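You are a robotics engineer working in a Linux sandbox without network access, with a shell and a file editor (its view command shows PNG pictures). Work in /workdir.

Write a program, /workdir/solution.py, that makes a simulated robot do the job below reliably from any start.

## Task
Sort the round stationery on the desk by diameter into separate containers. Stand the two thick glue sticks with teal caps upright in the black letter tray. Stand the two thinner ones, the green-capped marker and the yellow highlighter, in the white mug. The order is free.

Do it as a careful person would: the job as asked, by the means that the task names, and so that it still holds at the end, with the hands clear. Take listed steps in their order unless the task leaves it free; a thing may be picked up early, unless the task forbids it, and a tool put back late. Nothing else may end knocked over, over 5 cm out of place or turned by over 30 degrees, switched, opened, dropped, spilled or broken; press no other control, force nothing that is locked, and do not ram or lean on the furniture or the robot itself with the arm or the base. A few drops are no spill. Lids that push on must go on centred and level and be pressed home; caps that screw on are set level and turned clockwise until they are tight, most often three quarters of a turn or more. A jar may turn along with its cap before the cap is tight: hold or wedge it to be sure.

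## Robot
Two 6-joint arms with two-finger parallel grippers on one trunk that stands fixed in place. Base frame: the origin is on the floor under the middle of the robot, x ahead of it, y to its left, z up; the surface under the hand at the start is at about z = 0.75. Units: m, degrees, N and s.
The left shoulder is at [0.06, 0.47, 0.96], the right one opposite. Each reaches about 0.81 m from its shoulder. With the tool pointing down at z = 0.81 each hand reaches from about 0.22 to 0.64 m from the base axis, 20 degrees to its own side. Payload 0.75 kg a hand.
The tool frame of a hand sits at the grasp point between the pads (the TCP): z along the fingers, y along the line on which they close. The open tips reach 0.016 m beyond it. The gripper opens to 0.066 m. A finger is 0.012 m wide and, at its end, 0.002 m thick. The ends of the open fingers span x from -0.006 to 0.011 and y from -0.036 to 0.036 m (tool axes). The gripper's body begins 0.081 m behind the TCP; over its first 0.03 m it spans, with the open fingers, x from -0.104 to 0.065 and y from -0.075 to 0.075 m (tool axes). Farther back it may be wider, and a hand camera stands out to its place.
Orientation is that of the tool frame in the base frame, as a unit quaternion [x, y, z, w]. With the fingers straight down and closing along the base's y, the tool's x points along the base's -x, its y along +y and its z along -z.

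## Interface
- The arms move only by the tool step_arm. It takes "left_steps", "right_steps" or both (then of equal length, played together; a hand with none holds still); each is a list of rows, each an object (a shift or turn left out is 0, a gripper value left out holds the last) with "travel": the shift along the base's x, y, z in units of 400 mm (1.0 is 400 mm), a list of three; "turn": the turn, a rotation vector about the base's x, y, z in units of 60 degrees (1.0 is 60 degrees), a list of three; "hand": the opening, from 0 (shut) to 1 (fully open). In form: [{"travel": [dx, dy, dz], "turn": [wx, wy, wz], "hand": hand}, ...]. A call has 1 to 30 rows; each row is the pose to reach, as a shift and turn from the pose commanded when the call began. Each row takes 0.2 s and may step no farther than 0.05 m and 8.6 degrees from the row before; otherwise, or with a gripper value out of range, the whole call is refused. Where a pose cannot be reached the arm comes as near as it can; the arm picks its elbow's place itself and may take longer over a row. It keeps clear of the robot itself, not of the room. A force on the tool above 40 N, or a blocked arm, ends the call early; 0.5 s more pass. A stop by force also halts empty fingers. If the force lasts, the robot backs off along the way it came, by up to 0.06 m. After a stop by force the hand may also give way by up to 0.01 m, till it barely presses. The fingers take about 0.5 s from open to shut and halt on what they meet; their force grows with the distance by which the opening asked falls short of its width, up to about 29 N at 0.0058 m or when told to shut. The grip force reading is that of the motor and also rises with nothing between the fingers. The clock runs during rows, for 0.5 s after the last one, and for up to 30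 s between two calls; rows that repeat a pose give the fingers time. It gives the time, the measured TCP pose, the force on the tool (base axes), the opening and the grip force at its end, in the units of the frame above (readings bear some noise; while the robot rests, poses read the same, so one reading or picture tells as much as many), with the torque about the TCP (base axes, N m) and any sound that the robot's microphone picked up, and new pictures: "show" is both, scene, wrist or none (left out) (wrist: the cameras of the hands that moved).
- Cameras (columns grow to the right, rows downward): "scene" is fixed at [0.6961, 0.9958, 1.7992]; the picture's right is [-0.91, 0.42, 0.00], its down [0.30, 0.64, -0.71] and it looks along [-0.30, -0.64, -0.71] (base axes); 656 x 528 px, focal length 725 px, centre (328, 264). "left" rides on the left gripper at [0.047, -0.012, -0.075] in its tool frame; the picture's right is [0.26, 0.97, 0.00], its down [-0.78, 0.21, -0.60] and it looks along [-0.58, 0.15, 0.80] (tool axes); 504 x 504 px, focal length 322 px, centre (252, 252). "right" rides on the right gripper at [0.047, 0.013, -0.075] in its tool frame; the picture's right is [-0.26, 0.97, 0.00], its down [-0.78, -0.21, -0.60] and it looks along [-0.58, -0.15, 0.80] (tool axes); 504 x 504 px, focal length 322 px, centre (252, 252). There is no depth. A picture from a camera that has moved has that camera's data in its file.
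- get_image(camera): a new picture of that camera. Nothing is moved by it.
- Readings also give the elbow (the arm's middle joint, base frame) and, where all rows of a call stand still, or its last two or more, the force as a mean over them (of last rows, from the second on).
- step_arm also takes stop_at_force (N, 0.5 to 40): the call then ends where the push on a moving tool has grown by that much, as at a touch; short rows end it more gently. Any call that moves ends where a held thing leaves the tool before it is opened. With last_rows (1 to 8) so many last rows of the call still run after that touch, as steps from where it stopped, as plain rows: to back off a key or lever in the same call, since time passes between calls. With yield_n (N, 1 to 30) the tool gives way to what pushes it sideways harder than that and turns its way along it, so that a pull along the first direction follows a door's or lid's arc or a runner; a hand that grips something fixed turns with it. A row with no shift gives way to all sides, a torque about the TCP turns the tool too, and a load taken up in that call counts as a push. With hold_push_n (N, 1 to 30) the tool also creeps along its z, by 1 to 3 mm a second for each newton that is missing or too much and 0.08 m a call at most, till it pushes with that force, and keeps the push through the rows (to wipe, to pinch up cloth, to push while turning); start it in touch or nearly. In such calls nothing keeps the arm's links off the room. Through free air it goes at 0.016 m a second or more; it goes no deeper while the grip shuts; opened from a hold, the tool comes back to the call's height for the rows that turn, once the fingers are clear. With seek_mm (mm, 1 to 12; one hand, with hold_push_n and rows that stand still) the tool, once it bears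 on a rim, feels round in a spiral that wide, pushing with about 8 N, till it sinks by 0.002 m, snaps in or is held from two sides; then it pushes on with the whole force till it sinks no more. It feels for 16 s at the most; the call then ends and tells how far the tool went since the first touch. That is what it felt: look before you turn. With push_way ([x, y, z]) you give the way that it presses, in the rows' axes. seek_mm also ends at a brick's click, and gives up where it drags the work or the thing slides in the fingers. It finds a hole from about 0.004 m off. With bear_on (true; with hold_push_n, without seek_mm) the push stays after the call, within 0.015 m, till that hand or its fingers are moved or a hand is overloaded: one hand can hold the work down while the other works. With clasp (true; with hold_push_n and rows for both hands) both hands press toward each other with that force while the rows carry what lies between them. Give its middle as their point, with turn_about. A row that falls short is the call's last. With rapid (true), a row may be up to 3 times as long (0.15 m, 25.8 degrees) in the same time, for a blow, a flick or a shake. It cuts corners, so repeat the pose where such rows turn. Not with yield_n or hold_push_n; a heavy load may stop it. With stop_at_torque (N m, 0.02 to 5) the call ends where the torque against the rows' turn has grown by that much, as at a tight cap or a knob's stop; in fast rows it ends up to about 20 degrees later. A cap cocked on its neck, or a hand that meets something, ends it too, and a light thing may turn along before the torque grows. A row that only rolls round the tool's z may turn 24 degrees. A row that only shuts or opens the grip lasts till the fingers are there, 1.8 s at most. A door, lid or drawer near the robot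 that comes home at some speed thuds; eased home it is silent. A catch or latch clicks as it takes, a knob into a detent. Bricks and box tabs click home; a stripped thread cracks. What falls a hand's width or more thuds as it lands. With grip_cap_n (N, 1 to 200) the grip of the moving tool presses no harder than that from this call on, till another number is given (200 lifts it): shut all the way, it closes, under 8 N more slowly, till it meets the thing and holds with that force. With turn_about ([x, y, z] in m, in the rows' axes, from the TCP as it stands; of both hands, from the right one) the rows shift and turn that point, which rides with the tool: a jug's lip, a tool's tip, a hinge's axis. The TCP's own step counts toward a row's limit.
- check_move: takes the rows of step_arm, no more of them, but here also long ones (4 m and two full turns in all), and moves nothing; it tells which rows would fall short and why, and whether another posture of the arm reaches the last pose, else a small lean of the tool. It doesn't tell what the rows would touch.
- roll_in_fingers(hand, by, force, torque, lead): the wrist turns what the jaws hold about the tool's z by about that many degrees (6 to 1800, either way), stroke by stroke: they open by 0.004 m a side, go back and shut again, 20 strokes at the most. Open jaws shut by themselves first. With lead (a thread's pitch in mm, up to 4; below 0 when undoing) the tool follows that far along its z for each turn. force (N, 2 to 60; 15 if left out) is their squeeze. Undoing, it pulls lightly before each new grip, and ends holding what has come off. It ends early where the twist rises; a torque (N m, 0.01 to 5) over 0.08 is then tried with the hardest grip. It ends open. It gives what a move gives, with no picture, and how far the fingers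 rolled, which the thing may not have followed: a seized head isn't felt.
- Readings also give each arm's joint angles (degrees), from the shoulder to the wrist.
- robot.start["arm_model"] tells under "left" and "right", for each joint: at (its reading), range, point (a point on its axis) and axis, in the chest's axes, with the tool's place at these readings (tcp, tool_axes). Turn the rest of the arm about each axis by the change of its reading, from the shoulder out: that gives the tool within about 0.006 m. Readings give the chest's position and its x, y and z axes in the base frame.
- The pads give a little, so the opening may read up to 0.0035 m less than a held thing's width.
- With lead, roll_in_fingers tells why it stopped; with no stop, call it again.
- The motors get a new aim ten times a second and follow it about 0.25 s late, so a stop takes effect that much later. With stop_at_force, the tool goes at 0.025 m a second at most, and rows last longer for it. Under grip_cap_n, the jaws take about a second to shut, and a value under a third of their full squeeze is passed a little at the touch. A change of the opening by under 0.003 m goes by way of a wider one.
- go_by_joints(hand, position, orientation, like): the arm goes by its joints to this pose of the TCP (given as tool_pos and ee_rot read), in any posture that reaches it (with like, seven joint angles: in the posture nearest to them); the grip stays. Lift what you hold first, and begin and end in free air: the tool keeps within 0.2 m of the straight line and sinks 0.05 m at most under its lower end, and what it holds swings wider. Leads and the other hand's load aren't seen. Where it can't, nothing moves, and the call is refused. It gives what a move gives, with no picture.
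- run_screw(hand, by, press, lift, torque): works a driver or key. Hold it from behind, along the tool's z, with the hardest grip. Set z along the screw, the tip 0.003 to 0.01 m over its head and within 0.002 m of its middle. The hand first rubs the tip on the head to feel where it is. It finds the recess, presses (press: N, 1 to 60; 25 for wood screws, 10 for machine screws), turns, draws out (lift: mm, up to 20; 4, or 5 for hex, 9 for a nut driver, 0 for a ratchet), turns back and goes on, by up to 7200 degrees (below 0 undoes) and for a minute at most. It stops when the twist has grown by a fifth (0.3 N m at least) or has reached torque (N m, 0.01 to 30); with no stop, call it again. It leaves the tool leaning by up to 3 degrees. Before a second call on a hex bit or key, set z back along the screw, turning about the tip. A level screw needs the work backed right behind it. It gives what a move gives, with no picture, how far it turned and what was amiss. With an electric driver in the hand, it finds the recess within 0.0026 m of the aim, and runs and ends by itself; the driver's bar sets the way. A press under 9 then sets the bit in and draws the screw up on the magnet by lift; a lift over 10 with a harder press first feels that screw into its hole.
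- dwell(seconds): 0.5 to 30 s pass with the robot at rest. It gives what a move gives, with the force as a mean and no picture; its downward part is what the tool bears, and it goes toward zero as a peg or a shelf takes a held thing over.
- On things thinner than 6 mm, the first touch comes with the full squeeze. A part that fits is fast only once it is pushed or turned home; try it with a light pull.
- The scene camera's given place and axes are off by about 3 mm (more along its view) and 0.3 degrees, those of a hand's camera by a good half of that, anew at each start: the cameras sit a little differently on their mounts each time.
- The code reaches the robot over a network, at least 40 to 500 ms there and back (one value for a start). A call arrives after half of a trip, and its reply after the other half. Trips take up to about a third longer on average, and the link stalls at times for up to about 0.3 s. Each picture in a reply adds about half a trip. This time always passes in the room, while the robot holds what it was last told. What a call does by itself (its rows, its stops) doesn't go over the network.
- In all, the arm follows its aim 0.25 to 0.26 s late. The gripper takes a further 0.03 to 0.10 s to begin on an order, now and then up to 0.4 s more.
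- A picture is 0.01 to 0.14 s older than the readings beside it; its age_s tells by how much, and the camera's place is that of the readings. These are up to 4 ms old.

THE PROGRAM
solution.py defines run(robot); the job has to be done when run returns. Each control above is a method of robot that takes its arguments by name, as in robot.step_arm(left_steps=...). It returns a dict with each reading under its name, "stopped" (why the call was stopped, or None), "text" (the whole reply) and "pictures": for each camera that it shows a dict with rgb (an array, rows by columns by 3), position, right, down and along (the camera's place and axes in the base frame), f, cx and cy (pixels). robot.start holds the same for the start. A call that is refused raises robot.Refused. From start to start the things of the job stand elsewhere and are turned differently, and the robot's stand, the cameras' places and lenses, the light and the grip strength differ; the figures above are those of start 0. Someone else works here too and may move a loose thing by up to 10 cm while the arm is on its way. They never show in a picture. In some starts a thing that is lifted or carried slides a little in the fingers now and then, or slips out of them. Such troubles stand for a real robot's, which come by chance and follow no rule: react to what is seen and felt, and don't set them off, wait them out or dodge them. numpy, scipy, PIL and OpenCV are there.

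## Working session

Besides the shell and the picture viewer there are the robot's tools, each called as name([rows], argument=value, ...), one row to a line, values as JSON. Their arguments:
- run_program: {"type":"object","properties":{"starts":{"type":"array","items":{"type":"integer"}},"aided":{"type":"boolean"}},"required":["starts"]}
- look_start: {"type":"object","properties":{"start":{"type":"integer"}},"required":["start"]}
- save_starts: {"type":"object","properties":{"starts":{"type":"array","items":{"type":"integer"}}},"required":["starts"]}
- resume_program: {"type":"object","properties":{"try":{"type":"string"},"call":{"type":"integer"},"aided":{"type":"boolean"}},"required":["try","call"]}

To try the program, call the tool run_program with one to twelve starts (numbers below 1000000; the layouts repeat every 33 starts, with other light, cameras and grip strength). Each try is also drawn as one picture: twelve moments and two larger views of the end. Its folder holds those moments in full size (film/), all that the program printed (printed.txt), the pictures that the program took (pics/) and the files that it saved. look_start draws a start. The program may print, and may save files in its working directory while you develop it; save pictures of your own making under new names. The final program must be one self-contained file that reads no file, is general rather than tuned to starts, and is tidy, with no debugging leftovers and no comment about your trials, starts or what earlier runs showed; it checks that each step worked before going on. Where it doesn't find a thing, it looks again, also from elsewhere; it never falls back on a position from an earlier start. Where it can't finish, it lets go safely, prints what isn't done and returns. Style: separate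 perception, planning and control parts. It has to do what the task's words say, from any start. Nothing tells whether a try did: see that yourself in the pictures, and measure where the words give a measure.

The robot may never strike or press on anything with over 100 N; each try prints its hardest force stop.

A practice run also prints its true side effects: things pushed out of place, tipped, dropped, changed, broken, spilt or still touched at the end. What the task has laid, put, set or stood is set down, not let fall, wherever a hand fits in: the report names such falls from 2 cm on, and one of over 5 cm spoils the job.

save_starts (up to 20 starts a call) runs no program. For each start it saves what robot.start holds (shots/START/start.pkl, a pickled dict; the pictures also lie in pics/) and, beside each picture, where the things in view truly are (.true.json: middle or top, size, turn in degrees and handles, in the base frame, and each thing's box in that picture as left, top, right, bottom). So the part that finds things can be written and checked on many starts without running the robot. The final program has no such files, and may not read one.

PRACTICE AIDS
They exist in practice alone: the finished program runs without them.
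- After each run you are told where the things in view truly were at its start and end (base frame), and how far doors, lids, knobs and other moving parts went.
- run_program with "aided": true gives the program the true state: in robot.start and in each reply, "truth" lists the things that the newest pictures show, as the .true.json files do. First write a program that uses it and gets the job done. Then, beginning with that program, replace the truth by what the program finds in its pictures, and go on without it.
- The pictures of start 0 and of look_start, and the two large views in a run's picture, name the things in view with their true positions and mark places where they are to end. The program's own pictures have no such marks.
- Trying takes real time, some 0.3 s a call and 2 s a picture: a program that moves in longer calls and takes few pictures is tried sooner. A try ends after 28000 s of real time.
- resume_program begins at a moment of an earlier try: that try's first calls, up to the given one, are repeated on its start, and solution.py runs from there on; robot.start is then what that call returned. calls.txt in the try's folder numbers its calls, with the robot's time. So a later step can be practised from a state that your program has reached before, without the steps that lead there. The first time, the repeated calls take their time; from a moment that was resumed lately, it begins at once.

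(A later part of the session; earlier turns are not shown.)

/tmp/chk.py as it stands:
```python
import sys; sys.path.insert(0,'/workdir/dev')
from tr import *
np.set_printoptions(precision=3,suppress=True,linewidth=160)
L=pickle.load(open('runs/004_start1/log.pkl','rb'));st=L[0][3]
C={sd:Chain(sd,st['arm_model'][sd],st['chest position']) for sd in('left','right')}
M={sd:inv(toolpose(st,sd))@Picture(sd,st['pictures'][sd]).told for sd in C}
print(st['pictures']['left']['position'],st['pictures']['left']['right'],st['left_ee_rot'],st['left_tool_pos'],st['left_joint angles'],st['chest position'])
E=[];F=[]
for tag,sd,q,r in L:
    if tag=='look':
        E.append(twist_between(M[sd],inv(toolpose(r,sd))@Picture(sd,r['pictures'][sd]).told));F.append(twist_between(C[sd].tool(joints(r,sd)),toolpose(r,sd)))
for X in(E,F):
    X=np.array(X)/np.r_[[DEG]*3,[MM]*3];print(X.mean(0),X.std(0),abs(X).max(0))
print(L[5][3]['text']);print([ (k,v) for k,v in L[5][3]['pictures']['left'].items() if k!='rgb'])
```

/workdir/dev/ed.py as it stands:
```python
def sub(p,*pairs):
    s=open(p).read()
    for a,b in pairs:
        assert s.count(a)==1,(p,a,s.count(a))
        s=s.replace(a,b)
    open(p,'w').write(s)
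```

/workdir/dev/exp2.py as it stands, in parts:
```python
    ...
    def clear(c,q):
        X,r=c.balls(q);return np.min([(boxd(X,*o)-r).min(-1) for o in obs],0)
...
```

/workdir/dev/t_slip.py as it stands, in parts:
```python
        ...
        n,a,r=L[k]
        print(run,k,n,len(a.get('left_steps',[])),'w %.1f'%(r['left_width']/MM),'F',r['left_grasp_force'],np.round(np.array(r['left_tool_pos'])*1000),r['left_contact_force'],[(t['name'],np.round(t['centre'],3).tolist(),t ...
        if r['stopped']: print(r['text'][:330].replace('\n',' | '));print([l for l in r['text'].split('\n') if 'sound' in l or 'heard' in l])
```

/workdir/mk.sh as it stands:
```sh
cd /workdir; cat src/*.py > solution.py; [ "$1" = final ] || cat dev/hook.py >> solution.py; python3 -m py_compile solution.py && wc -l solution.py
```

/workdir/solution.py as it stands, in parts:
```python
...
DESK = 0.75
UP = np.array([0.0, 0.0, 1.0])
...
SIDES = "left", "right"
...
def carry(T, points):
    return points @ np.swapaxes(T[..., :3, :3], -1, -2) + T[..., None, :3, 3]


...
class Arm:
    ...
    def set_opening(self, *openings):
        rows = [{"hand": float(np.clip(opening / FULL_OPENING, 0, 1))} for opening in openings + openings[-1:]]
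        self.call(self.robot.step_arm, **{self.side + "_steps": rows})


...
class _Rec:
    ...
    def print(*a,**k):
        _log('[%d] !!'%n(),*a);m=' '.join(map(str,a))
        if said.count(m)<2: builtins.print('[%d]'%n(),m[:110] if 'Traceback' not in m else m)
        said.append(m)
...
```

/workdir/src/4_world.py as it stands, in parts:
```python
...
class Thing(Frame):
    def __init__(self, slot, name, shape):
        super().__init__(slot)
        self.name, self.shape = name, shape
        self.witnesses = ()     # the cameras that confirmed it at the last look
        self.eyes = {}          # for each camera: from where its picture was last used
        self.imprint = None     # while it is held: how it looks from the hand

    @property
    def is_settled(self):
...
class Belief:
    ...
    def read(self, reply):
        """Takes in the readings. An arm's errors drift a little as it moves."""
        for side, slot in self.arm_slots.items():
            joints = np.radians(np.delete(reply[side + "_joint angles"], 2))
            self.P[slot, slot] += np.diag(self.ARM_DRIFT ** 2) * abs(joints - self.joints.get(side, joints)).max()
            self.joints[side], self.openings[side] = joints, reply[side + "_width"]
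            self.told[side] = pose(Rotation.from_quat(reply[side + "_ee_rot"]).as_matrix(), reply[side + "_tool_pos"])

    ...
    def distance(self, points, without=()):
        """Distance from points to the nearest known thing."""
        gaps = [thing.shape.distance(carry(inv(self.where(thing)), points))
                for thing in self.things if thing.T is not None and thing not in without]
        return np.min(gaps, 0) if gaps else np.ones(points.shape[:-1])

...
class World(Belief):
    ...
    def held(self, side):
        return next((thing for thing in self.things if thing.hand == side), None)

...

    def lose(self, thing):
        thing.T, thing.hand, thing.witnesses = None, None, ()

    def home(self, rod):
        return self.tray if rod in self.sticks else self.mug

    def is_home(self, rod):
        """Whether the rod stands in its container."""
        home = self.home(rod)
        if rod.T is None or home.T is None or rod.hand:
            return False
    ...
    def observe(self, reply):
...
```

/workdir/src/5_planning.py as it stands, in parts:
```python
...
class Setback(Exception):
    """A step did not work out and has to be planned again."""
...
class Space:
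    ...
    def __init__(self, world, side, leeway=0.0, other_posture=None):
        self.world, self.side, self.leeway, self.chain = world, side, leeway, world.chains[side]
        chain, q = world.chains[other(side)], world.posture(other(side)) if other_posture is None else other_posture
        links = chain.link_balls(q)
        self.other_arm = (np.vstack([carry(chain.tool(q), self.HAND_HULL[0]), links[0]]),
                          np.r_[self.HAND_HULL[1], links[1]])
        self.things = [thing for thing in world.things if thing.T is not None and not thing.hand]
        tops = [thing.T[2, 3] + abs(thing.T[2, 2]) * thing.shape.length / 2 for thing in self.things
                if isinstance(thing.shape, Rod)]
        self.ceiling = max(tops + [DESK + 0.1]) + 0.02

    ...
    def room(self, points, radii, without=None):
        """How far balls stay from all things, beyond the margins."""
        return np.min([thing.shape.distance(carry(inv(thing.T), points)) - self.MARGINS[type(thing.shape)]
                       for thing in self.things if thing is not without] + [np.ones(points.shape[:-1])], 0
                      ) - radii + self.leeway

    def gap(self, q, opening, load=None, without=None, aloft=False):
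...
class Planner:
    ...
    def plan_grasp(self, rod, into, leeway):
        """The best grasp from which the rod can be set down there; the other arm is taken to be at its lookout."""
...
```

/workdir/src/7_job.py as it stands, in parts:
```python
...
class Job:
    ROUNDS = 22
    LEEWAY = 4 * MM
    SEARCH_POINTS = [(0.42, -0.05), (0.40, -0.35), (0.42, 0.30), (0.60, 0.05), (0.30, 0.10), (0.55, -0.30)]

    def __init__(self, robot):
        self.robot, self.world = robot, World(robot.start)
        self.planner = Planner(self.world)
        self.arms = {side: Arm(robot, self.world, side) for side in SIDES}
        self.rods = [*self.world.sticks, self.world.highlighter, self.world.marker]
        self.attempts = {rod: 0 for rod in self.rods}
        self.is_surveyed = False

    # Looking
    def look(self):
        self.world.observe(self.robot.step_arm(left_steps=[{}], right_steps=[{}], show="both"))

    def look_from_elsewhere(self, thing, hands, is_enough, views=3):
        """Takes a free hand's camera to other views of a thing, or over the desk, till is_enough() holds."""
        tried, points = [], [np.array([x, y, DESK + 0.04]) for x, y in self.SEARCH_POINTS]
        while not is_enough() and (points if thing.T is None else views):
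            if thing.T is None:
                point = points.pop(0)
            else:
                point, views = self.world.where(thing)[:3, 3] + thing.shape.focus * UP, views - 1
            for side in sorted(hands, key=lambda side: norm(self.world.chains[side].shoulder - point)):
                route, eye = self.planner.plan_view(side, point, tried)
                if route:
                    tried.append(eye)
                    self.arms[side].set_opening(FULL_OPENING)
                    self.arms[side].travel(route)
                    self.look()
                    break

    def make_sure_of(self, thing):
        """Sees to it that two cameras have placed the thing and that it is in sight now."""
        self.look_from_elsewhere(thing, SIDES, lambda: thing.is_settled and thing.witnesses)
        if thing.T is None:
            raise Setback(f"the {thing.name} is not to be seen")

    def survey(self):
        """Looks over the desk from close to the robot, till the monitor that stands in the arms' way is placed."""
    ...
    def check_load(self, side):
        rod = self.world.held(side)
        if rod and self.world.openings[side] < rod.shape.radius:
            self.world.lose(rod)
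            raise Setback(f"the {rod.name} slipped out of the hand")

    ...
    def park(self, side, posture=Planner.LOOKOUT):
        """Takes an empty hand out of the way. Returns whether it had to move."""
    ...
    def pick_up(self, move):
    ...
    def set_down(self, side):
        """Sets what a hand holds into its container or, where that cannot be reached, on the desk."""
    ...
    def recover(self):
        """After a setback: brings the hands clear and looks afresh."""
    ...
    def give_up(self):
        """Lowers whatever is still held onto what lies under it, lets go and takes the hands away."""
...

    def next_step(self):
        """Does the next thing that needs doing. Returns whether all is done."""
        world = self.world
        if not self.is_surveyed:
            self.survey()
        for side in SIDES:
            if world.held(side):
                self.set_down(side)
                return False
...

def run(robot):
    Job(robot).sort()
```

View /workdir/dev/a.png

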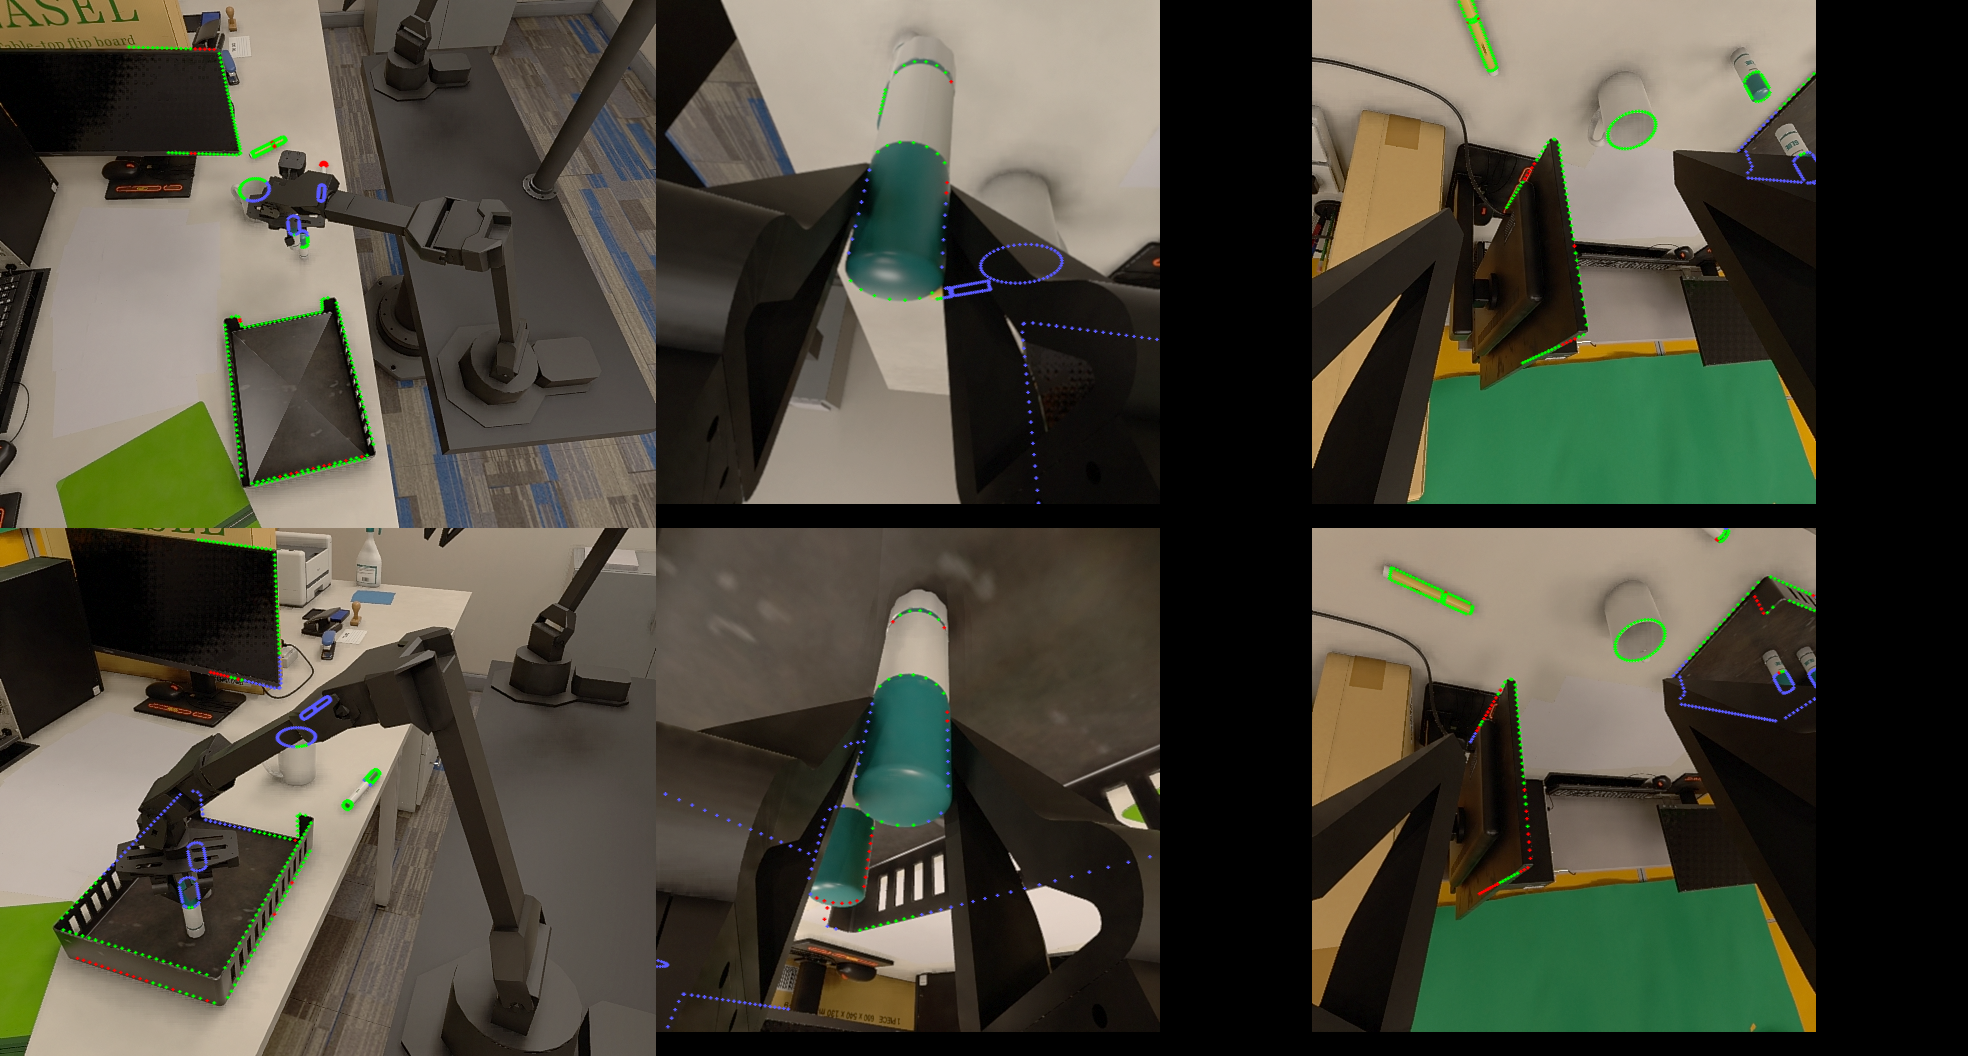

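```bash
cd /workdir/dev; cat > e1.py <<'E'
from ed import sub
sub('/workdir/src/4_world.py',
('''        self.imprint = None     # while it is held: how it looks from the hand
''','''        self.imprint = None     # while it is held: how it looks from the hand
        self.last_seen = None   # while it is lost: where it last stood
'''),
('''    def lose(self, thing):
        thing.T, thing.hand, thing.witnesses = None, None, ()
''','''    def lose(self, thing):
        if thing.T is not None:
            thing.last_seen = None if thing.hand else thing.T
        thing.T, thing.hand, thing.witnesses = None, None, ()

    def obstacles(self):
        """The poses of the things that no hand holds. One that is lost may yet be where it last stood."""
        places = {thing: thing.last_seen if thing.T is None else thing.T for thing in self.things if not thing.hand}
        return {thing: T for thing, T in places.items() if T is not None}
'''))
sub('/workdir/src/5_planning.py',
('''        self.things = [thing for thing in world.things if thing.T is not None and not thing.hand]
        tops = [thing.T[2, 3] + abs(thing.T[2, 2]) * thing.shape.length / 2 for thing in self.things
                if isinstance(thing.shape, Rod)]
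''','''        self.obstacles = world.obstacles()
        tops = [T[2, 3] + abs(T[2, 2]) * thing.shape.length / 2 for thing, T in self.obstacles.items()
                if isinstance(thing.shape, Rod)]
'''),
('''        return np.min([thing.shape.distance(carry(inv(thing.T), points)) - self.MARGINS[type(thing.shape)]
                       for thing in self.things if thing is not without] + [np.ones(points.shape[:-1])], 0
                      ) - radii + self.leeway
''','''        gaps = [thing.shape.distance(carry(inv(T), points)) - self.MARGINS[type(thing.shape)]
                for thing, T in self.obstacles.items() if thing is not without]
        return np.min(gaps + [np.ones(points.shape[:-1])], 0) - radii + self.leeway
'''))
sub('/workdir/src/7_job.py',
('''        tried, points = [], [np.array([x, y, DESK + 0.04]) for x, y in self.SEARCH_POINTS]
''','''        tried, points = [], [np.array([x, y, DESK + 0.04]) for x, y in self.SEARCH_POINTS]
        if thing.last_seen is not None:
            points.insert(0, thing.last_seen[:3, 3] + thing.shape.focus * UP)
'''),
('''        self.is_surveyed = False
''','''        self.vain_searches = {thing: 0 for thing in self.world.things}
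        self.is_surveyed = False
'''),
('''        if thing.T is None:
            raise Setback(f"the {thing.name} is not to be seen")
''','''        if thing.T is None:
            self.vain_searches[thing] += 1
            raise Setback(f"the {thing.name} is not to be seen")
'''))
s=open('/workdir/src/7_job.py').read()
a=s.index('    def next_step(self):');b=s.index('def run(robot):')
s=s[:a]+'''    # Deciding

    def waiting(self):
        return [rod for rod in self.rods if not self.world.is_home(rod)]

    def fetch(self, rod):
        """Picks a rod up so that it can go into its container or, failing that, to a better place on the desk."""
        home = self.world.home(rod)
        self.attempts[rod] += 1
        self.make_sure_of(home)
        self.make_sure_of(rod)
        if home.T is None or self.world.is_home(rod):
            return
        choices = [(into, leeway) for leeway in (0, self.LEEWAY) for into in (home, None)]
        if self.attempts[rod] > 2:
            choices.sort(key=lambda choice: choice[0] is None)
        move = next(filter(None, (self.planner.plan_grasp(rod, *choice) for choice in choices)), None)
        if not move:
            raise Setback(f"there is no way to grasp the {rod.name}")
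        self.pick_up(move)

    def next_step(self):
        """Does the next thing that needs doing. Returns whether all is seen to be done, with the hands clear."""
        world = self.world
        if not self.is_surveyed:
            self.survey()
        for side in SIDES:
            if world.held(side):
                self.set_down(side)
                return False
        if not self.waiting() or any(thing.T is None for thing in world.things):
            if sum(self.park(side) for side in SIDES):
                self.look()
        for thing in world.things:
            if thing.T is None and self.vain_searches[thing] < 2:
                self.make_sure_of(thing)
        if self.waiting():
            self.fetch(min(self.waiting(), key=lambda rod: self.attempts[rod] // 3))
            return False
        for rod in self.rods:
            self.make_sure_of(rod)
        for side in SIDES:
            self.park(side)
        return not self.waiting()

    def sort(self):
        start = self.robot.start
        self.world.observe({**start, "pictures": {"scene": start["pictures"]["scene"]}})
        self.world.lose(self.world.tray)
        trouble = None
        for _ in range(self.ROUNDS):
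            try:
                if trouble:
                    self.recover()
                if self.next_step():
                    print("Done: the glue sticks stand in the letter tray and the pens in the mug.")
                    return
                trouble = None
            except Setback as setback:
                if str(setback) != trouble:
                    print(setback)
                trouble = str(setback)
        self.give_up()
        print("Not done:", ", ".join(f"the {rod.name} is not known to stand in the {self.world.home(rod).name}"
                                     for rod in self.waiting()) or "the last check of the result")


'''+s[b:]
open('/workdir/src/7_job.py','w').write(s)
E
python3 e1.py; cat > drop.py <<'E'

# ---- development test: the harness itself lets a rod fall once
_pu=Job.pick_up;_DROPPED=set()
def _pick_up(j,m):
    _pu(j,m)
    code=int(abs(j.robot.start['left_tool_pos'][0])*1e4)
    if j.rods.index(m.rod) in ((0,3),(1,2),(0,1))[code%3] and m.rod not in _DROPPED:
        _DROPPED.add(m.rod);print('TEST DROP',m.rod.name)
        j.arms[m.side].set_opening(2*m.rod.shape.radius+.004)
        j.arms[m.side].set_opening(0,0);j.look();j.check_load(m.side)
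Job.pick_up=_pick_up
E
cd ..; sed -i 's/ROUNDS = 22/ROUNDS = 30/' src/7_job.py; bash mk.sh; cat dev/drop.py >> solution.py; python3 -m py_compile solution.py
```

```text
1851 solution.py
```

run_program(starts=[27,28,29,30,31,32], aided=true)

```text
start 27: the program ran to its end; ended at 332 s after 162 calls; force stops 0; side effects: none; picture: runs/015_start27/film.png
truly, at the start (base frame, m): glue stick middle [0.299, 0.119, 0.798], turned 75.0 degrees; tray top [0.473, 0.305, 0.754], turned -174.0 degrees; glue stick middle [0.39, -0.04, 0.798], turned -152.0 degrees; marker pen middle [0.322, -0.033, 0.759], turned 63.0 degrees; mug middle [0.529, -0.173, 0.797], turned 115.0 degrees; highlighter middle [0.484, -0.382, 0.758], turned 158.0 degrees; letter tray middle [0.473, 0.305, 0.782], turned -174.0 degrees; right monitor power key middle [0.599, -0.267, 0.866], slid to -0.0 (shut 0.0, open 0.002); right monitor brighter key middle [0.625, -0.268, 0.867], slid to -0.0 (shut 0.0, open 0.002)
truly, at the end (base frame, m): glue stick middle [0.465, 0.373, 0.802], turned 119.0 degrees; tray top [0.473, 0.305, 0.754], turned -174.0 degrees; glue stick middle [0.474, 0.271, 0.802], turned -155.0 degrees; marker pen middle [0.554, -0.191, 0.822], turned -43.0 degrees; mug middle [0.529, -0.173, 0.797], turned 115.0 degrees; highlighter middle [0.523, -0.189, 0.815], turned 156.0 degrees; right monitor power key middle [0.599, -0.267, 0.866], slid to -0.0 (shut 0.0, open 0.002)
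truly, parts that move: right monitor power key slides from 0 (shut) to 2 (open) mm: -0 at the start, -0 to -0 on the way, -0 at the end; right monitor brighter key slides from 0 (shut) to 2 (open) mm: -0 at the start, -0 to -0 on the way, -0 at the end; right monitor dimmer key slides from 0 (shut) to 2 (open) mm: -0 at the start, -0 to -0 on the way, -0 at the end; folder cover turns from 0 (shut) to 180 (open) degrees: 180 at the start, 180 to 180 on the way, 180 at the end; right monitor screen turns from 0 (shut) to 12 (open) degrees: 1.6 at the start, 1.6 to 1.6 on the way, 1.6 at the end; right mouse right button slides from 0 (shut) to 1 (open) mm: -0 at the start, -0 to -0 on the way, -0 at the end
[23] TEST DROP first glue stick
[26] the first glue stick slipped out of the hand
[87] the highlighter is not where it was
[128] TEST DROP marker
[131] the marker slipped out of the hand
[162] Done: the glue sticks stand in the letter tray and the pens in the mug.

start 28: the program ran to its end; ended at 405 s after 188 calls; force stops 0; side effects: none; picture: runs/015_start28/film.png
truly, at the start (base frame, m): glue stick middle [0.381, -0.033, 0.798], turned 68.0 degrees; tray top [0.442, 0.285, 0.754], turned 174.0 degrees; glue stick middle [0.425, -0.064, 0.798], turned 163.0 degrees; marker pen middle [0.356, -0.273, 0.759], turned -137.0 degrees; mug middle [0.519, -0.082, 0.797], turned -14.0 degrees; highlighter middle [0.458, -0.451, 0.758], turned 143.0 degrees; letter tray middle [0.442, 0.285, 0.782], turned 174.0 degrees
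truly, at the end (base frame, m): glue stick middle [0.467, 0.21, 0.802], turned -43.0 degrees; tray top [0.442, 0.285, 0.754], turned 174.0 degrees; glue stick middle [0.448, 0.319, 0.802], turned 127.0 degrees; marker pen middle [0.486, -0.081, 0.824], turned 9.0 degrees; mug middle [0.519, -0.082, 0.797], turned -14.0 degrees; highlighter middle [0.498, -0.065, 0.815], turned 128.0 degrees
truly, parts that move: right monitor brighter key slides from 0 (shut) to 2 (open) mm: -0 at the start, -0 to -0 on the way, -0 at the end; right monitor dimmer key slides from 0 (shut) to 2 (open) mm: -0 at the start, -0 to -0 on the way, -0 at the end; right monitor power key slides from 0 (shut) to 2 (open) mm: -0 at the start, -0 to -0 on the way, -0 at the end; right monitor screen turns from 0 (shut) to 12 (open) degrees: 1.6 at the start, 1.6 to 1.6 on the way, 1.6 at the end; right monitor tilt joint turns from -5 (shut) to 22 (open) degrees: 0 at the start, 0 to 0 on the way, 0 at the end; right monitor height slide slides from 0 (shut) to 100 (open) mm: 46.7 at the start, 46.7 to 46.7 on the way, 46.7 at the end; stapler arm turns from 0 (shut) to 9 (open) degrees: -0 at the start, -0 to -0 on the way, -0 at the end
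[25] TEST DROP first glue stick
[28] the first glue stick slipped out of the hand
[73] TEST DROP second glue stick
[76] the second glue stick slipped out of the hand
[109] the highlighter is not where it was
[188] Done: the glue sticks stand in the letter tray and the pens in the mug.

start 29: the program ran to its end; ended at 330 s after 140 calls; force stops 0; side effects: none; picture: runs/015_start29/film.png
truly, at the start (base frame, m): glue stick middle [0.473, 0.148, 0.798], turned -143.0 degrees; tray top [0.438, 0.433, 0.754], turned 25.0 degrees; glue stick middle [0.403, 0.093, 0.798], turned 120.0 degrees; marker pen middle [0.336, -0.011, 0.759], turned -21.0 degrees; mug middle [0.392, -0.127, 0.797], turned -95.0 degrees; highlighter middle [0.513, -0.169, 0.758], turned 3.0 degrees; right monitor power key middle [0.599, -0.167, 0.866], slid to -0.0 (shut 0.0, open 0.002); letter tray middle [0.438, 0.433, 0.782], turned 25.0 degrees; right monitor brighter key middle [0.625, -0.168, 0.867], slid to -0.0 (shut 0.0, open 0.002); right monitor dimmer key middle [0.647, -0.169, 0.868], slid to -0.0 (shut 0.0, open 0.002)
truly, at the end (base frame, m): glue stick middle [0.438, 0.432, 0.802], turned -127.0 degrees; tray top [0.438, 0.433, 0.754], turned 25.0 degrees; glue stick middle [0.436, 0.506, 0.802], turned 166.0 degrees; marker pen middle [0.408, -0.098, 0.822], turned -97.0 degrees; mug middle [0.392, -0.127, 0.797], turned -95.0 degrees; highlighter middle [0.391, -0.096, 0.815], turned -106.0 degrees; letter tray middle [0.438, 0.433, 0.782], turned 25.0 degrees
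truly, parts that move: right monitor power key slides from 0 (shut) to 2 (open) mm: -0 at the start, -0 to -0 on the way, -0 at the end; right monitor brighter key slides from 0 (shut) to 2 (open) mm: -0 at the start, -0 to -0 on the way, -0 at the end; right monitor dimmer key slides from 0 (shut) to 2 (open) mm: -0 at the start, -0 to -0 on the way, -0 at the end; right monitor screen turns from 0 (shut) to 12 (open) degrees: 1.6 at the start, 1.6 to 1.6 on the way, 1.6 at the end; right monitor tilt joint turns from -5 (shut) to 22 (open) degrees: 0 at the start, 0 to 0 on the way, 0 at the end; right monitor height slide slides from 0 (shut) to 100 (open) mm: 46.7 at the start, 46.7 to 46.7 on the way, 46.7 at the end; right mouse right button slides from 0 (shut) to 1 (open) mm: -0 at the start, -0 to -0 on the way, -0 at the end; right mouse left button slides from 0 (shut) to 1 (open) mm: -0 at the start, -0 to -0 on the way, -0 at the end
[43] TEST DROP second glue stick
[46] the second glue stick slipped out of the hand
[82] TEST DROP highlighter
[85] the highlighter slipped out of the hand
[140] Done: the glue sticks stand in the letter tray and the pens in the mug.

start 30: the program ran to its end; ended at 378 s after 149 calls; force stops 0; side effects: none; picture: runs/015_start30/film.png
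truly, at the start (base frame, m): glue stick middle [0.345, 0.207, 0.798], turned 44.0 degrees; tray top [0.439, 0.483, 0.754], turned 9.0 degrees; glue stick middle [0.431, 0.159, 0.798], turned 119.0 degrees; marker pen middle [0.442, -0.159, 0.759], turned 107.0 degrees; mug middle [0.493, 0.051, 0.797], turned 83.0 degrees; highlighter middle [0.515, -0.338, 0.758], turned 162.0 degrees; right monitor power key middle [0.649, -0.167, 0.866], slid to -0.0 (shut 0.0, open 0.002)
truly, at the end (base frame, m): glue stick middle [0.439, 0.481, 0.802], turned 144.0 degrees; tray top [0.439, 0.483, 0.754], turned 9.0 degrees; glue stick middle [0.48, 0.418, 0.802], turned -166.0 degrees; marker pen middle [0.481, 0.018, 0.824], turned 78.0 degrees; mug middle [0.493, 0.051, 0.797], turned 83.0 degrees; highlighter middle [0.483, 0.041, 0.815], turned 140.0 degrees
truly, parts that move: right monitor power key slides from 0 (shut) to 2 (open) mm: -0 at the start, -0 to -0 on the way, -0 at the end; right monitor dimmer key slides from 0 (shut) to 2 (open) mm: -0 at the start, -0 to -0 on the way, -0 at the end; folder cover turns from 0 (shut) to 180 (open) degrees: 180 at the start, 180 to 180 on the way, 180 at the end; right monitor tilt joint turns from -5 (shut) to 22 (open) degrees: 0 at the start, 0 to 0 on the way, 0 at the end; right monitor screen turns from 0 (shut) to 12 (open) degrees: 1.6 at the start, 1.6 to 1.6 on the way, 1.6 at the end; right monitor height slide slides from 0 (shut) to 100 (open) mm: 46.7 at the start, 46.7 to 46.7 on the way, 46.7 at the end
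[26] TEST DROP first glue stick
[29] the first glue stick slipped out of the hand
[119] TEST DROP marker
[122] the marker slipped out of the hand
[149] Done: the glue sticks stand in the letter tray and the pens in the mug.

start 31: the program ran to its end; ended at 433 s after 175 calls; force stops 0; side effects: none; picture: runs/015_start31/film.png
truly, at the start (base frame, m): glue stick middle [0.36, -0.074, 0.798], turned 74.0 degrees; tray top [0.382, 0.337, 0.754], turned 12.0 degrees; glue stick middle [0.476, 0.008, 0.798], turned -177.0 degrees; marker pen middle [0.279, -0.164, 0.759], turned -61.0 degrees; mug middle [0.472, -0.215, 0.797], turned 163.0 degrees; highlighter middle [0.334, -0.312, 0.758], turned -85.0 degrees; right monitor power key middle [0.549, -0.217, 0.866], slid to -0.0 (shut 0.0, open 0.002); right monitor brighter key middle [0.575, -0.218, 0.867], slid to -0.0 (shut 0.0, open 0.002); right monitor dimmer key middle [0.597, -0.219, 0.868], slid to -0.0 (shut 0.0, open 0.002); letter tray middle [0.382, 0.337, 0.782], turned 12.0 degrees
truly, at the end (base frame, m): glue stick middle [0.387, 0.335, 0.802], turned 163.0 degrees; tray top [0.382, 0.337, 0.754], turned 12.0 degrees; glue stick middle [0.425, 0.272, 0.802], turned 140.0 degrees; marker pen middle [0.474, -0.211, 0.822], turned 119.0 degrees; mug middle [0.472, -0.215, 0.797], turned 163.0 degrees; highlighter middle [0.488, -0.235, 0.815], turned -144.0 degrees; right monitor power key middle [0.549, -0.217, 0.866], slid to -0.0 (shut 0.0, open 0.002); right monitor brighter key middle [0.575, -0.218, 0.867], slid to -0.0 (shut 0.0, open 0.002); letter tray middle [0.382, 0.337, 0.782], turned 12.0 degrees; right monitor dimmer key middle [0.597, -0.219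, 0.868], slid to -0.0 (shut 0.0, open 0.002)
truly, parts that move: right monitor power key slides from 0 (shut) to 2 (open) mm: -0 at the start, -0 to -0 on the way, -0 at the end; right monitor brighter key slides from 0 (shut) to 2 (open) mm: -0 at the start, -0 to -0 on the way, -0 at the end; right monitor dimmer key slides from 0 (shut) to 2 (open) mm: -0 at the start, -0 to -0 on the way, -0 at the end; right monitor screen turns from 0 (shut) to 12 (open) degrees: 1.6 at the start, 1.6 to 1.6 on the way, 1.6 at the end; right monitor tilt joint turns from -5 (shut) to 22 (open) degrees: 0 at the start, 0 to 0 on the way, 0 at the end; right mouse right button slides from 0 (shut) to 1 (open) mm: -0 at the start, -0 to -0 on the way, -0 at the end; right mouse left button slides from 0 (shut) to 1 (open) mm: -0 at the start, -0 to -0 on the way, -0 at the end
[52] TEST DROP second glue stick
[55] the second glue stick slipped out of the hand
[97] TEST DROP highlighter
[100] the highlighter slipped out of the hand
[106] the highlighter is not where it was
[120] the right arm was stopped in row 10 (right hand): the held thing left the tool; the commanded pose is now the 
[120] the highlighter slipped out of the hand
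[175] Done: the glue sticks stand in the letter tray and the pens in the mug.

start 32: the program ran to its end; ended at 383 s after 153 calls; force stops 0; side effects: none; picture: runs/015_start32/film.png
truly, at the start (base frame, m): glue stick middle [0.38, -0.026, 0.798], turned 128.0 degrees; tray top [0.403, 0.373, 0.755], turned 172.0 degrees; glue stick middle [0.303, -0.001, 0.798], turned 175.0 degrees; marker pen middle [0.3, -0.159, 0.759], turned -178.0 degrees; mug middle [0.471, -0.133, 0.797], turned 31.0 degrees; highlighter middle [0.297, -0.339, 0.758], turned 17.0 degrees; right monitor power key middle [0.549, -0.217, 0.866], slid to -0.0 (shut 0.0, open 0.002); right monitor brighter key middle [0.575, -0.218, 0.867], slid to -0.0 (shut 0.0, open 0.002); right monitor dimmer key middle [0.597, -0.219, 0.868], slid to -0.0 (shut 0.0, open 0.002); letter tray middle [0.403, 0.373, 0.783], turned 172.0 degrees; right monitor tilt joint middle [0.768, -0.277, 1.012], turned to 0.0 degrees (shut -5.0, open 22.0); right monitor screen middle [0.77, -0.248, 1.002], turned to 1.6 degrees (shut 0.0, open 12.0); right monitor cord middle [0.597, -0.441, 0.796]; right monitor height slide middle [0.78, -0.296, 1.012], slid to 0.0467 (shut 0.0, open 0.1)
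truly, at the end (base frame, m): glue stick middle [0.404, 0.369, 0.803], turned 51.0 degrees; tray top [0.403, 0.373, 0.755], turned 172.0 degrees; glue stick middle [0.382, 0.446, 0.803], turned -170.0 degrees; marker pen middle [0.449, -0.163, 0.824], turned -49.0 degrees; mug middle [0.471, -0.133, 0.797], turned 31.0 degrees; highlighter middle [0.466, -0.149, 0.815], turned -64.0 degrees; right monitor power key middle [0.549, -0.217, 0.866], slid to -0.0 (shut 0.0, open 0.002); right monitor brighter key middle [0.575, -0.218, 0.867], slid to -0.0 (shut 0.0, open 0.002); right monitor dimmer key middle [0.597, -0.219, 0.868], slid to -0.0 (shut 0.0, open 0.002); letter tray middle [0.403, 0.373, 0.783], turned 172.0 degrees
truly, parts that move: right monitor power key slides from 0 (shut) to 2 (open) mm: -0 at the start, -0 to -0 on the way, -0 at the end; right monitor brighter key slides from 0 (shut) to 2 (open) mm: -0 at the start, -0 to -0 on the way, -0 at the end; right monitor dimmer key slides from 0 (shut) to 2 (open) mm: -0 at the start, -0 to -0 on the way, -0 at the end; right monitor tilt joint turns from -5 (shut) to 22 (open) degrees: 0 at the start, 0 to 0 on the way, 0 at the end; right monitor screen turns from 0 (shut) to 12 (open) degrees: 1.6 at the start, 1.6 to 1.6 on the way, 1.6 at the end; right monitor height slide slides from 0 (shut) to 100 (open) mm: 46.7 at the start, 46.7 to 46.7 on the way, 46.7 at the end; right mouse right button slides from 0 (shut) to 1 (open) mm: -0 at the start, -0 to -0 on the way, -0 at the end
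[23] TEST DROP first glue stick
[26] the first glue stick slipped out of the hand
[109] the marker is not where it was
[122] TEST DROP marker
[125] the marker slipped out of the hand
[153] Done: the glue sticks stand in the letter tray and the pens in the mug.
```

```bash
cd /workdir; python3 dev/chk.py 015; grep -hE "PICK|SET|!!" runs/015_start27/trace.txt runs/015_start28/trace.txt | cut -c1-140
```

```text
015_start27 views 1 [26]fir@32,-17,155 mar:- [30](fir ok) [73]fir:- [82](fir ok) [131]mar@0,3,161 [155]hig:- [158]mar:0,6,8S^16
015_start28 views 10 [20]sec:- [25](sec ok) [28]fir@46,-29,134 [76]sec@21,-53,169 [109]hig:- [117](hig ok) [162]hig:5,-10,0L^33
015_start29 views 0 [46]sec@1,2,132 [85]hig@12,-3,130
015_start30 views 1 [29]fir@-85,47,138 [122]mar@-1,-1,154
015_start31 views 0 [51] glide x1 miss [4.6 1.2 6.8] 0.7deg [55]sec@-19,-83,167 [65] glide x2 miss [-4.8 -1.8 -3. ] 0.8deg [100]hig@1,-2,136 [114] glide x3 miss [4.4 1.2 0.9] 0.5deg [145]mar:2,-7,2LRS^26 [172](mar ok)
015_start32 views 1 [26]fir@78,-23,132 [125]mar@0,-1,155
[13] PICK first glue stick left cost 1.0 tilt 30 q [ 52  32  80  17  41 -33] route 1 open 46 at [388 -46 832] in first glue stick 
[23] !! TEST DROP first glue stick
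[26] !! the first glue stick slipped out of the hand
[33] PICK first glue stick left cost 3.3 tilt 22 q [58 25 89  2 45 27] route 1 open 46 at [350 -22 779] in first glue stick 
[44] SET first glue stick left cost 1.1 tilt -58 q [ 4 31 86 57 84 61] route 2 open 44 at [479 273 810] in letter tray 
[58] PICK second glue stick left cost 1.6 tilt 8 q [59 18 97 -8 63 77] route 2 open 46 at [301 117 832] in second glue stick 
[69] SET second glue stick left cost 1.1 tilt 8 q [16 14 90 -8 74 78] route 1 open 44 at [468 375 834] in letter tray 
[83] PICK highlighter right cost 3.8 tilt 7 q [ 19   9 112  -6  54  44] route 1 open 39 at [ 439 -369  767] in highlighter 
[87] !! the highlighter is not where it was
[90] PICK highlighter right cost 4.0 tilt 45 q [ 60  11 121 124 -58 -60] route 1 open 39 at [ 479 -290  766] in highlighter 
[103] SET highlighter right cost 2.8 tilt -55 q [ 50  38  63 125 -88 101] route 1 open 27 at [ 510 -186  861] in mug 
[114] PICK marker right cost 5.1 tilt 0 q [61 43 50  0 86 -7] route 1 open 40 at [328  10 767] in marker 
[128] !! TEST DROP marker
[131] !! the marker slipped out of the hand
[133] PICK marker right cost 4.7 tilt 0 q [61 44 49  0 87 -7] route 1 open 40 at [325  10 767] in marker 
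[147] SET marker right cost 3.5 tilt 81 q [  45   21  103 -110   48  127] route 2 open 28 at [ 545 -179  875] in mug 
[162] !! Done: the glue sticks stand in the letter tray and the pens in the mug.
[13] PICK first glue stick left cost 2.3 tilt 38 q [ 64  36  76 -32  40  54] route 1 open 46 at [426 -66 832] in first glue stick 
[25] !! TEST DROP first glue stick
[28] !! the first glue stick slipped out of the hand
[38] PICK first glue stick left cost 2.7 tilt 23 q [ 48  23  92  12  45 -29] route 1 open 46 at [399  14 768] in first glue stick 
[48] SET first glue stick left cost 1.1 tilt -67 q [ 44  33  85 -55 103 -52] route 2 open 44 at [448 313 829] in letter tray 
[62] PICK second glue stick left cost 1.7 tilt 23 q [57 32 76  2 49 -4] route 2 open 46 at [382 -34 832] in second glue stick 
[73] !! TEST DROP second glue stick
[76] !! the second glue stick slipped out of the hand
[81] PICK second glue stick left cost 4.8 tilt -15 q [ 53  25  87   5  54 162] route 1 open 46 at [351  52 766] in second glue stick 
[91] SET second glue stick left cost 1.7 tilt 75 q [  50   14  123 -110   52  138] route 2 open 44 at [465 212 837] in letter tray 
[105] PICK highlighter right cost 4.1 tilt 0 q [   7    7  114    0   59 -136] route 1 open 39 at [ 416 -422  767] in highlighter 
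[109] !! the highlighter is not where it was
[137] PICK highlighter right cost 4.0 tilt -7 q [  -4    8  113   -5   53 -146] route 1 open 39 at [ 456 -521  767] in highlighter 
[149] SET highlighter right cost 3.0 tilt 73 q [  28   28   93   97   45 -118] route 2 open 27 at [516 -76 862] in mug 
[163] PICK marker right cost 5.4 tilt -0 q [ 33  -2 122   0  60 -10] route 1 open 40 at [ 325 -303  767] in marker 
[173] SET marker right cost 4.2 tilt -89 q [  57   23  109 -126   56  -37] route 2 open 28 at [477 -86 867] in mug 
[188] !! Done: the glue sticks stand in the letter tray and the pens in the mug.
```

View /workdir/runs/015_start28/film.png

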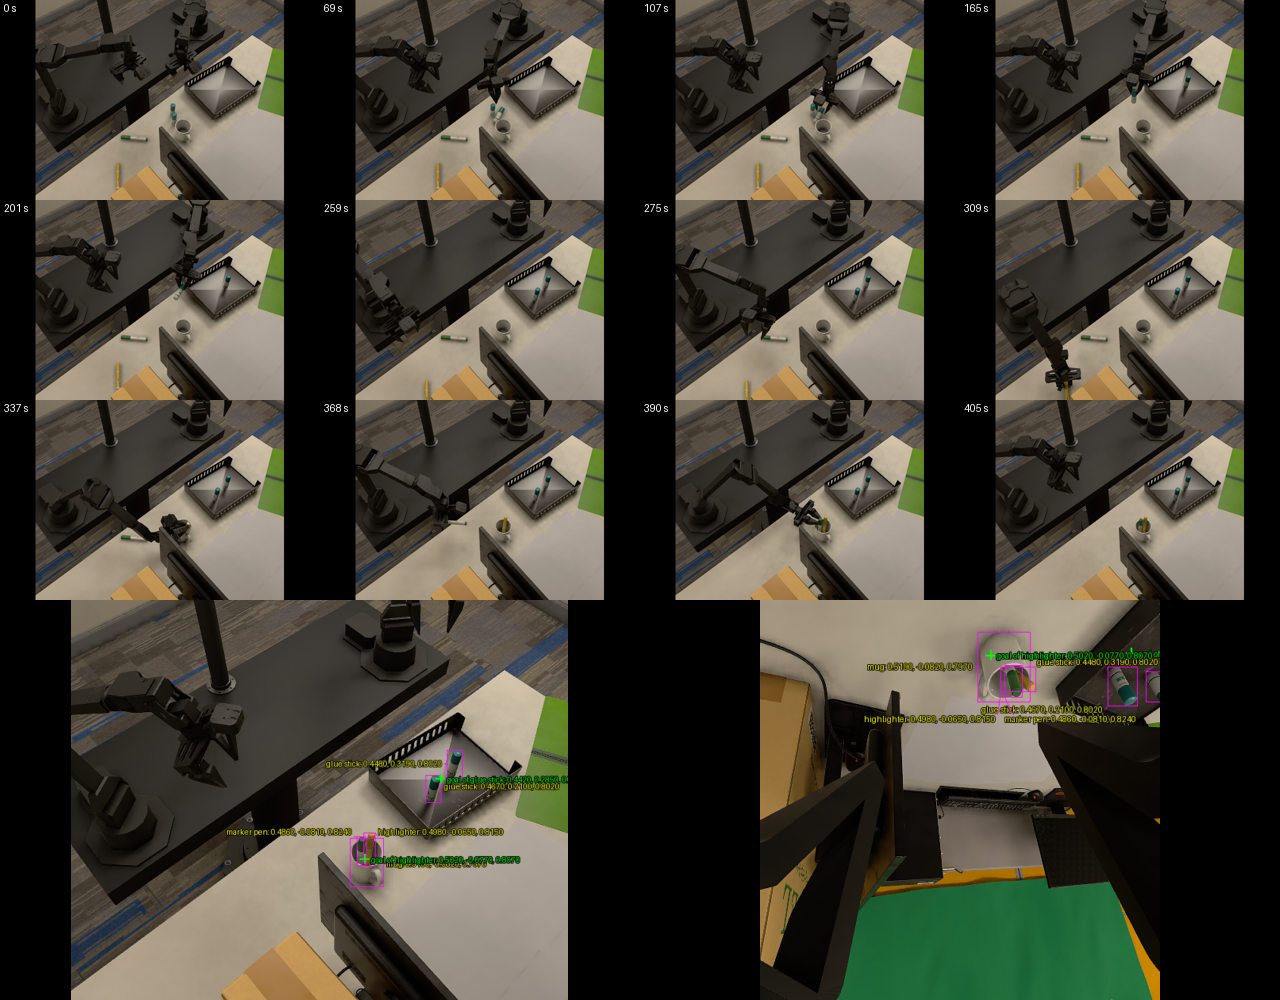

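```bash
cd /workdir; awk 'length>120 {print FILENAME":"FNR": "$0}' src/*.py; python3 -m pyflakes solution.py 2>&1 | head -5; bash mk.sh; cat >> solution.py <<'E'

_srt=Job.sort
def _sort(j):
    j.ROUNDS=1 if 'x' not in globals() and abs(j.robot.start['left_tool_pos'][0]-.2677)<.002 else 5
    _srt(j)
Job.sort=_sort
E
```

```text
src/2_shapes.py:154:                 edges = [(foot + k * self.gap * along + 0.012 * UP, rim + k * self.gap * along + top, True) for k in (1, -1)]
src/2_shapes.py:156:                 edges += [] if is_near else [(foot - self.gap * along + 0.005 * UP, foot + self.gap * along + 0.005 * UP, True)]
src/3_pictures.py:76:         parts = [cv2.remap(image, flat[k:k + 30000], None, cv2.INTER_LINEAR, borderMode=border, borderValue=outside or 0)
src/3_pictures.py:103:         tangents, outwards = (picture.project(places + 1e-4 * rows[:, k:k + 3] @ T[:3, :3].T)[0] - pixels for k in (3, 6))
src/3_pictures.py:127:         """For each mark: the offset along its normal at which it shows best, whether it shows, whether it is in view."""
src/3_pictures.py:135:         best = np.argmax(np.minimum(peaks, 2) * (1 - 0.5 * (offsets[1:-1, None] / reach) ** 2), 0), np.arange(len(self.pixels))
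src/3_pictures.py:186:                 weights = found * np.clip(1 - ((offsets - slopes @ step) / (limit * noise)) ** 2, 0, 1) ** 2 / noise ** 2
src/3_pictures.py:208:         slope = (self.normals @ R.T[:2] - np.sum(self.normals * flat, 1)[:, None] * R[:, 2]) * (picture.f / depths)[:, None]
src/3_pictures.py:240:         colour = steps(np.tanh(picture.channels[self.shape.channel] / (picture.bright + 0.15) / self.shape.contrast), 0.15)
src/4_world.py:210:         pictures = [Picture(camera, reply["pictures"][camera]) for camera in ("scene", *SIDES) if camera in reply["pictures"]]
src/4_world.py:255:         return occlusion(lambda points: np.min([np.ones(len(points))] + [s.distance(carry(T, points)) for s, T in others], 0))
src/4_world.py:351:             if np.all((spot[:2] > self.AREA[0]) & (spot[:2] < self.AREA[1])) and 1e-4 < area * (depth / picture.f) ** 2 < 0.01:
src/4_world.py:355:                         anchors.append(shifted(rest, eye + ray * (band[2] - eye[2]) / ray[2] - band + self.level(spot) * UP))
src/5_planning.py:93:             middles, radii = np.vstack([middles, carry(load[1], load[0].shape.balls()[0])]), np.r_[radii, load[0].shape.balls()[1]]
src/5_planning.py:196:             feet = np.vstack([np.zeros(3), 0.007 * heading(yaws[::4]), 0.014 * heading(yaws[::2]), 0.02 * heading(yaws[1::2])])
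src/5_planning.py:203:             costs = np.interp(off_middle[0], (0, 0.014, 0.02), (0.8, 0, 0.6)) + 100 * np.maximum(0.018 - off_middle[1], 0)
src/5_planning.py:215:                 rests += [pose(lying(yaw) @ turn(2, roll), shape.radius * UP) for yaw in yaws[::2] for roll in (0, np.pi)]
src/5_planning.py:220:         costs = costs + (0.6 * tightness(room) if into is world.mug else tightness(room) + 3 * np.maximum(1 - room / 0.06, 0))
src/5_planning.py:253:                 yield Move(space.side, rod, anchor, inv(anchor.T) @ poses[k], line[-1], opening, cost, space.leeway, way)
python3.13: No module named pyflakes
1851 solution.py
```

run_program(starts=[0,1], aided=true)

```text
start 0: the program ran to its end; ended at 75 s after 30 calls; force stops 0; side effects: none; picture: runs/016_start0/film.png
truly, at the start (base frame, m): glue stick middle [0.403, 0.006, 0.798], turned 179.0 degrees; tray top [0.374, 0.379, 0.754], turned -174.0 degrees; glue stick middle [0.366, 0.093, 0.798], turned 148.0 degrees; marker pen middle [0.257, 0.022, 0.759], turned 66.0 degrees; mug middle [0.401, -0.105, 0.797], turned -139.0 degrees; highlighter middle [0.453, -0.271, 0.758], turned -112.0 degrees; right monitor power key middle [0.549, -0.217, 0.866], slid to -0.0 (shut 0.0, open 0.002); right monitor brighter key middle [0.575, -0.218, 0.867], slid to -0.0 (shut 0.0, open 0.002); right monitor dimmer key middle [0.597, -0.219, 0.868], slid to -0.0 (shut 0.0, open 0.002); letter tray middle [0.374, 0.379, 0.782], turned -174.0 degrees
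truly, at the end (base frame, m): glue stick middle [0.384, 0.021, 0.798], turned 179.0 degrees; tray top [0.374, 0.379, 0.754], turned -174.0 degrees; glue stick middle [0.366, 0.093, 0.798], turned 148.0 degrees; marker pen middle [0.257, 0.022, 0.759], turned 66.0 degrees; mug middle [0.401, -0.105, 0.797], turned -139.0 degrees; highlighter middle [0.453, -0.271, 0.758], turned -112.0 degrees; right monitor power key middle [0.549, -0.217, 0.866], slid to -0.0 (shut 0.0, open 0.002); right monitor brighter key middle [0.575, -0.218, 0.867], slid to -0.0 (shut 0.0, open 0.002); letter tray middle [0.374, 0.379, 0.782], turned -174.0 degrees; right monitor dimmer key middle [0.597, -0.219, 0.868], slid to -0.0 (shut 0.0, open 0.002)
truly, parts that move: right monitor power key slides from 0 (shut) to 2 (open) mm: -0 at the start, -0 to -0 on the way, -0 at the end; right monitor brighter key slides from 0 (shut) to 2 (open) mm: -0 at the start, -0 to -0 on the way, -0 at the end; right monitor dimmer key slides from 0 (shut) to 2 (open) mm: -0 at the start, -0 to -0 on the way, -0 at the end
[30] Not done: the first glue stick is not known to stand in the letter tray, the second glue stick is not known to

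start 1: the program ran to its end; ended at 144 s after 64 calls; force stops 0; side effects: none; picture: runs/016_start1/film.png
truly, at the start (base frame, m): glue stick middle [0.44, -0.004, 0.798], turned 168.0 degrees; tray top [0.417, 0.328, 0.754], turned -90.0 degrees; glue stick middle [0.42, 0.078, 0.798], turned -20.0 degrees; marker pen middle [0.325, -0.175, 0.759], turned 83.0 degrees; mug middle [0.493, -0.11, 0.797], turned 132.0 degrees; highlighter middle [0.508, -0.303, 0.758], turned 84.0 degrees; right monitor power key middle [0.599, -0.217, 0.866], slid to -0.0 (shut 0.0, open 0.002); right monitor brighter key middle [0.625, -0.218, 0.867], slid to -0.0 (shut 0.0, open 0.002); right monitor dimmer key middle [0.647, -0.219, 0.868], slid to -0.0 (shut 0.0, open 0.002); letter tray middle [0.417, 0.328, 0.782], turned -90.0 degrees; right monitor cord middle [0.647, -0.44, 0.796]
truly, at the end (base frame, m): glue stick middle [0.418, 0.328, 0.802], turned -102.0 degrees; tray top [0.417, 0.328, 0.754], turned -90.0 degrees; glue stick middle [0.348, 0.296, 0.802], turned -5.0 degrees; marker pen middle [0.325, -0.175, 0.759], turned 83.0 degrees; mug middle [0.493, -0.11, 0.797], turned 132.0 degrees; highlighter middle [0.413, -0.292, 0.758], turned 85.0 degrees; right monitor power key middle [0.599, -0.217, 0.866], slid to -0.0 (shut 0.0, open 0.002); letter tray middle [0.417, 0.328, 0.782], turned -90.0 degrees
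truly, parts that move: right monitor power key slides from 0 (shut) to 2 (open) mm: -0 at the start, -0 to -0 on the way, -0 at the end; right monitor brighter key slides from 0 (shut) to 2 (open) mm: -0 at the start, -0 to -0 on the way, -0 at the end; right monitor dimmer key slides from 0 (shut) to 2 (open) mm: -0 at the start, -0 to -0 on the way, -0 at the end; right monitor tilt joint turns from -5 (shut) to 22 (open) degrees: 0 at the start, 0 to 0 on the way, 0 at the end; right monitor screen turns from 0 (shut) to 12 (open) degrees: 1.6 at the start, 1.6 to 1.6 on the way, 1.6 at the end; right mouse left button slides from 0 (shut) to 1 (open) mm: -0 at the start, -0 to -0 on the way, -0 at the end; right mouse right button slides from 0 (shut) to 1 (open) mm: -0 at the start, -0 to -0 on the way, -0 at the end
[62] the highlighter is not where it was
[64] Not done: the highlighter is not known to stand in the mug, the marker is not known to stand in the mug
```

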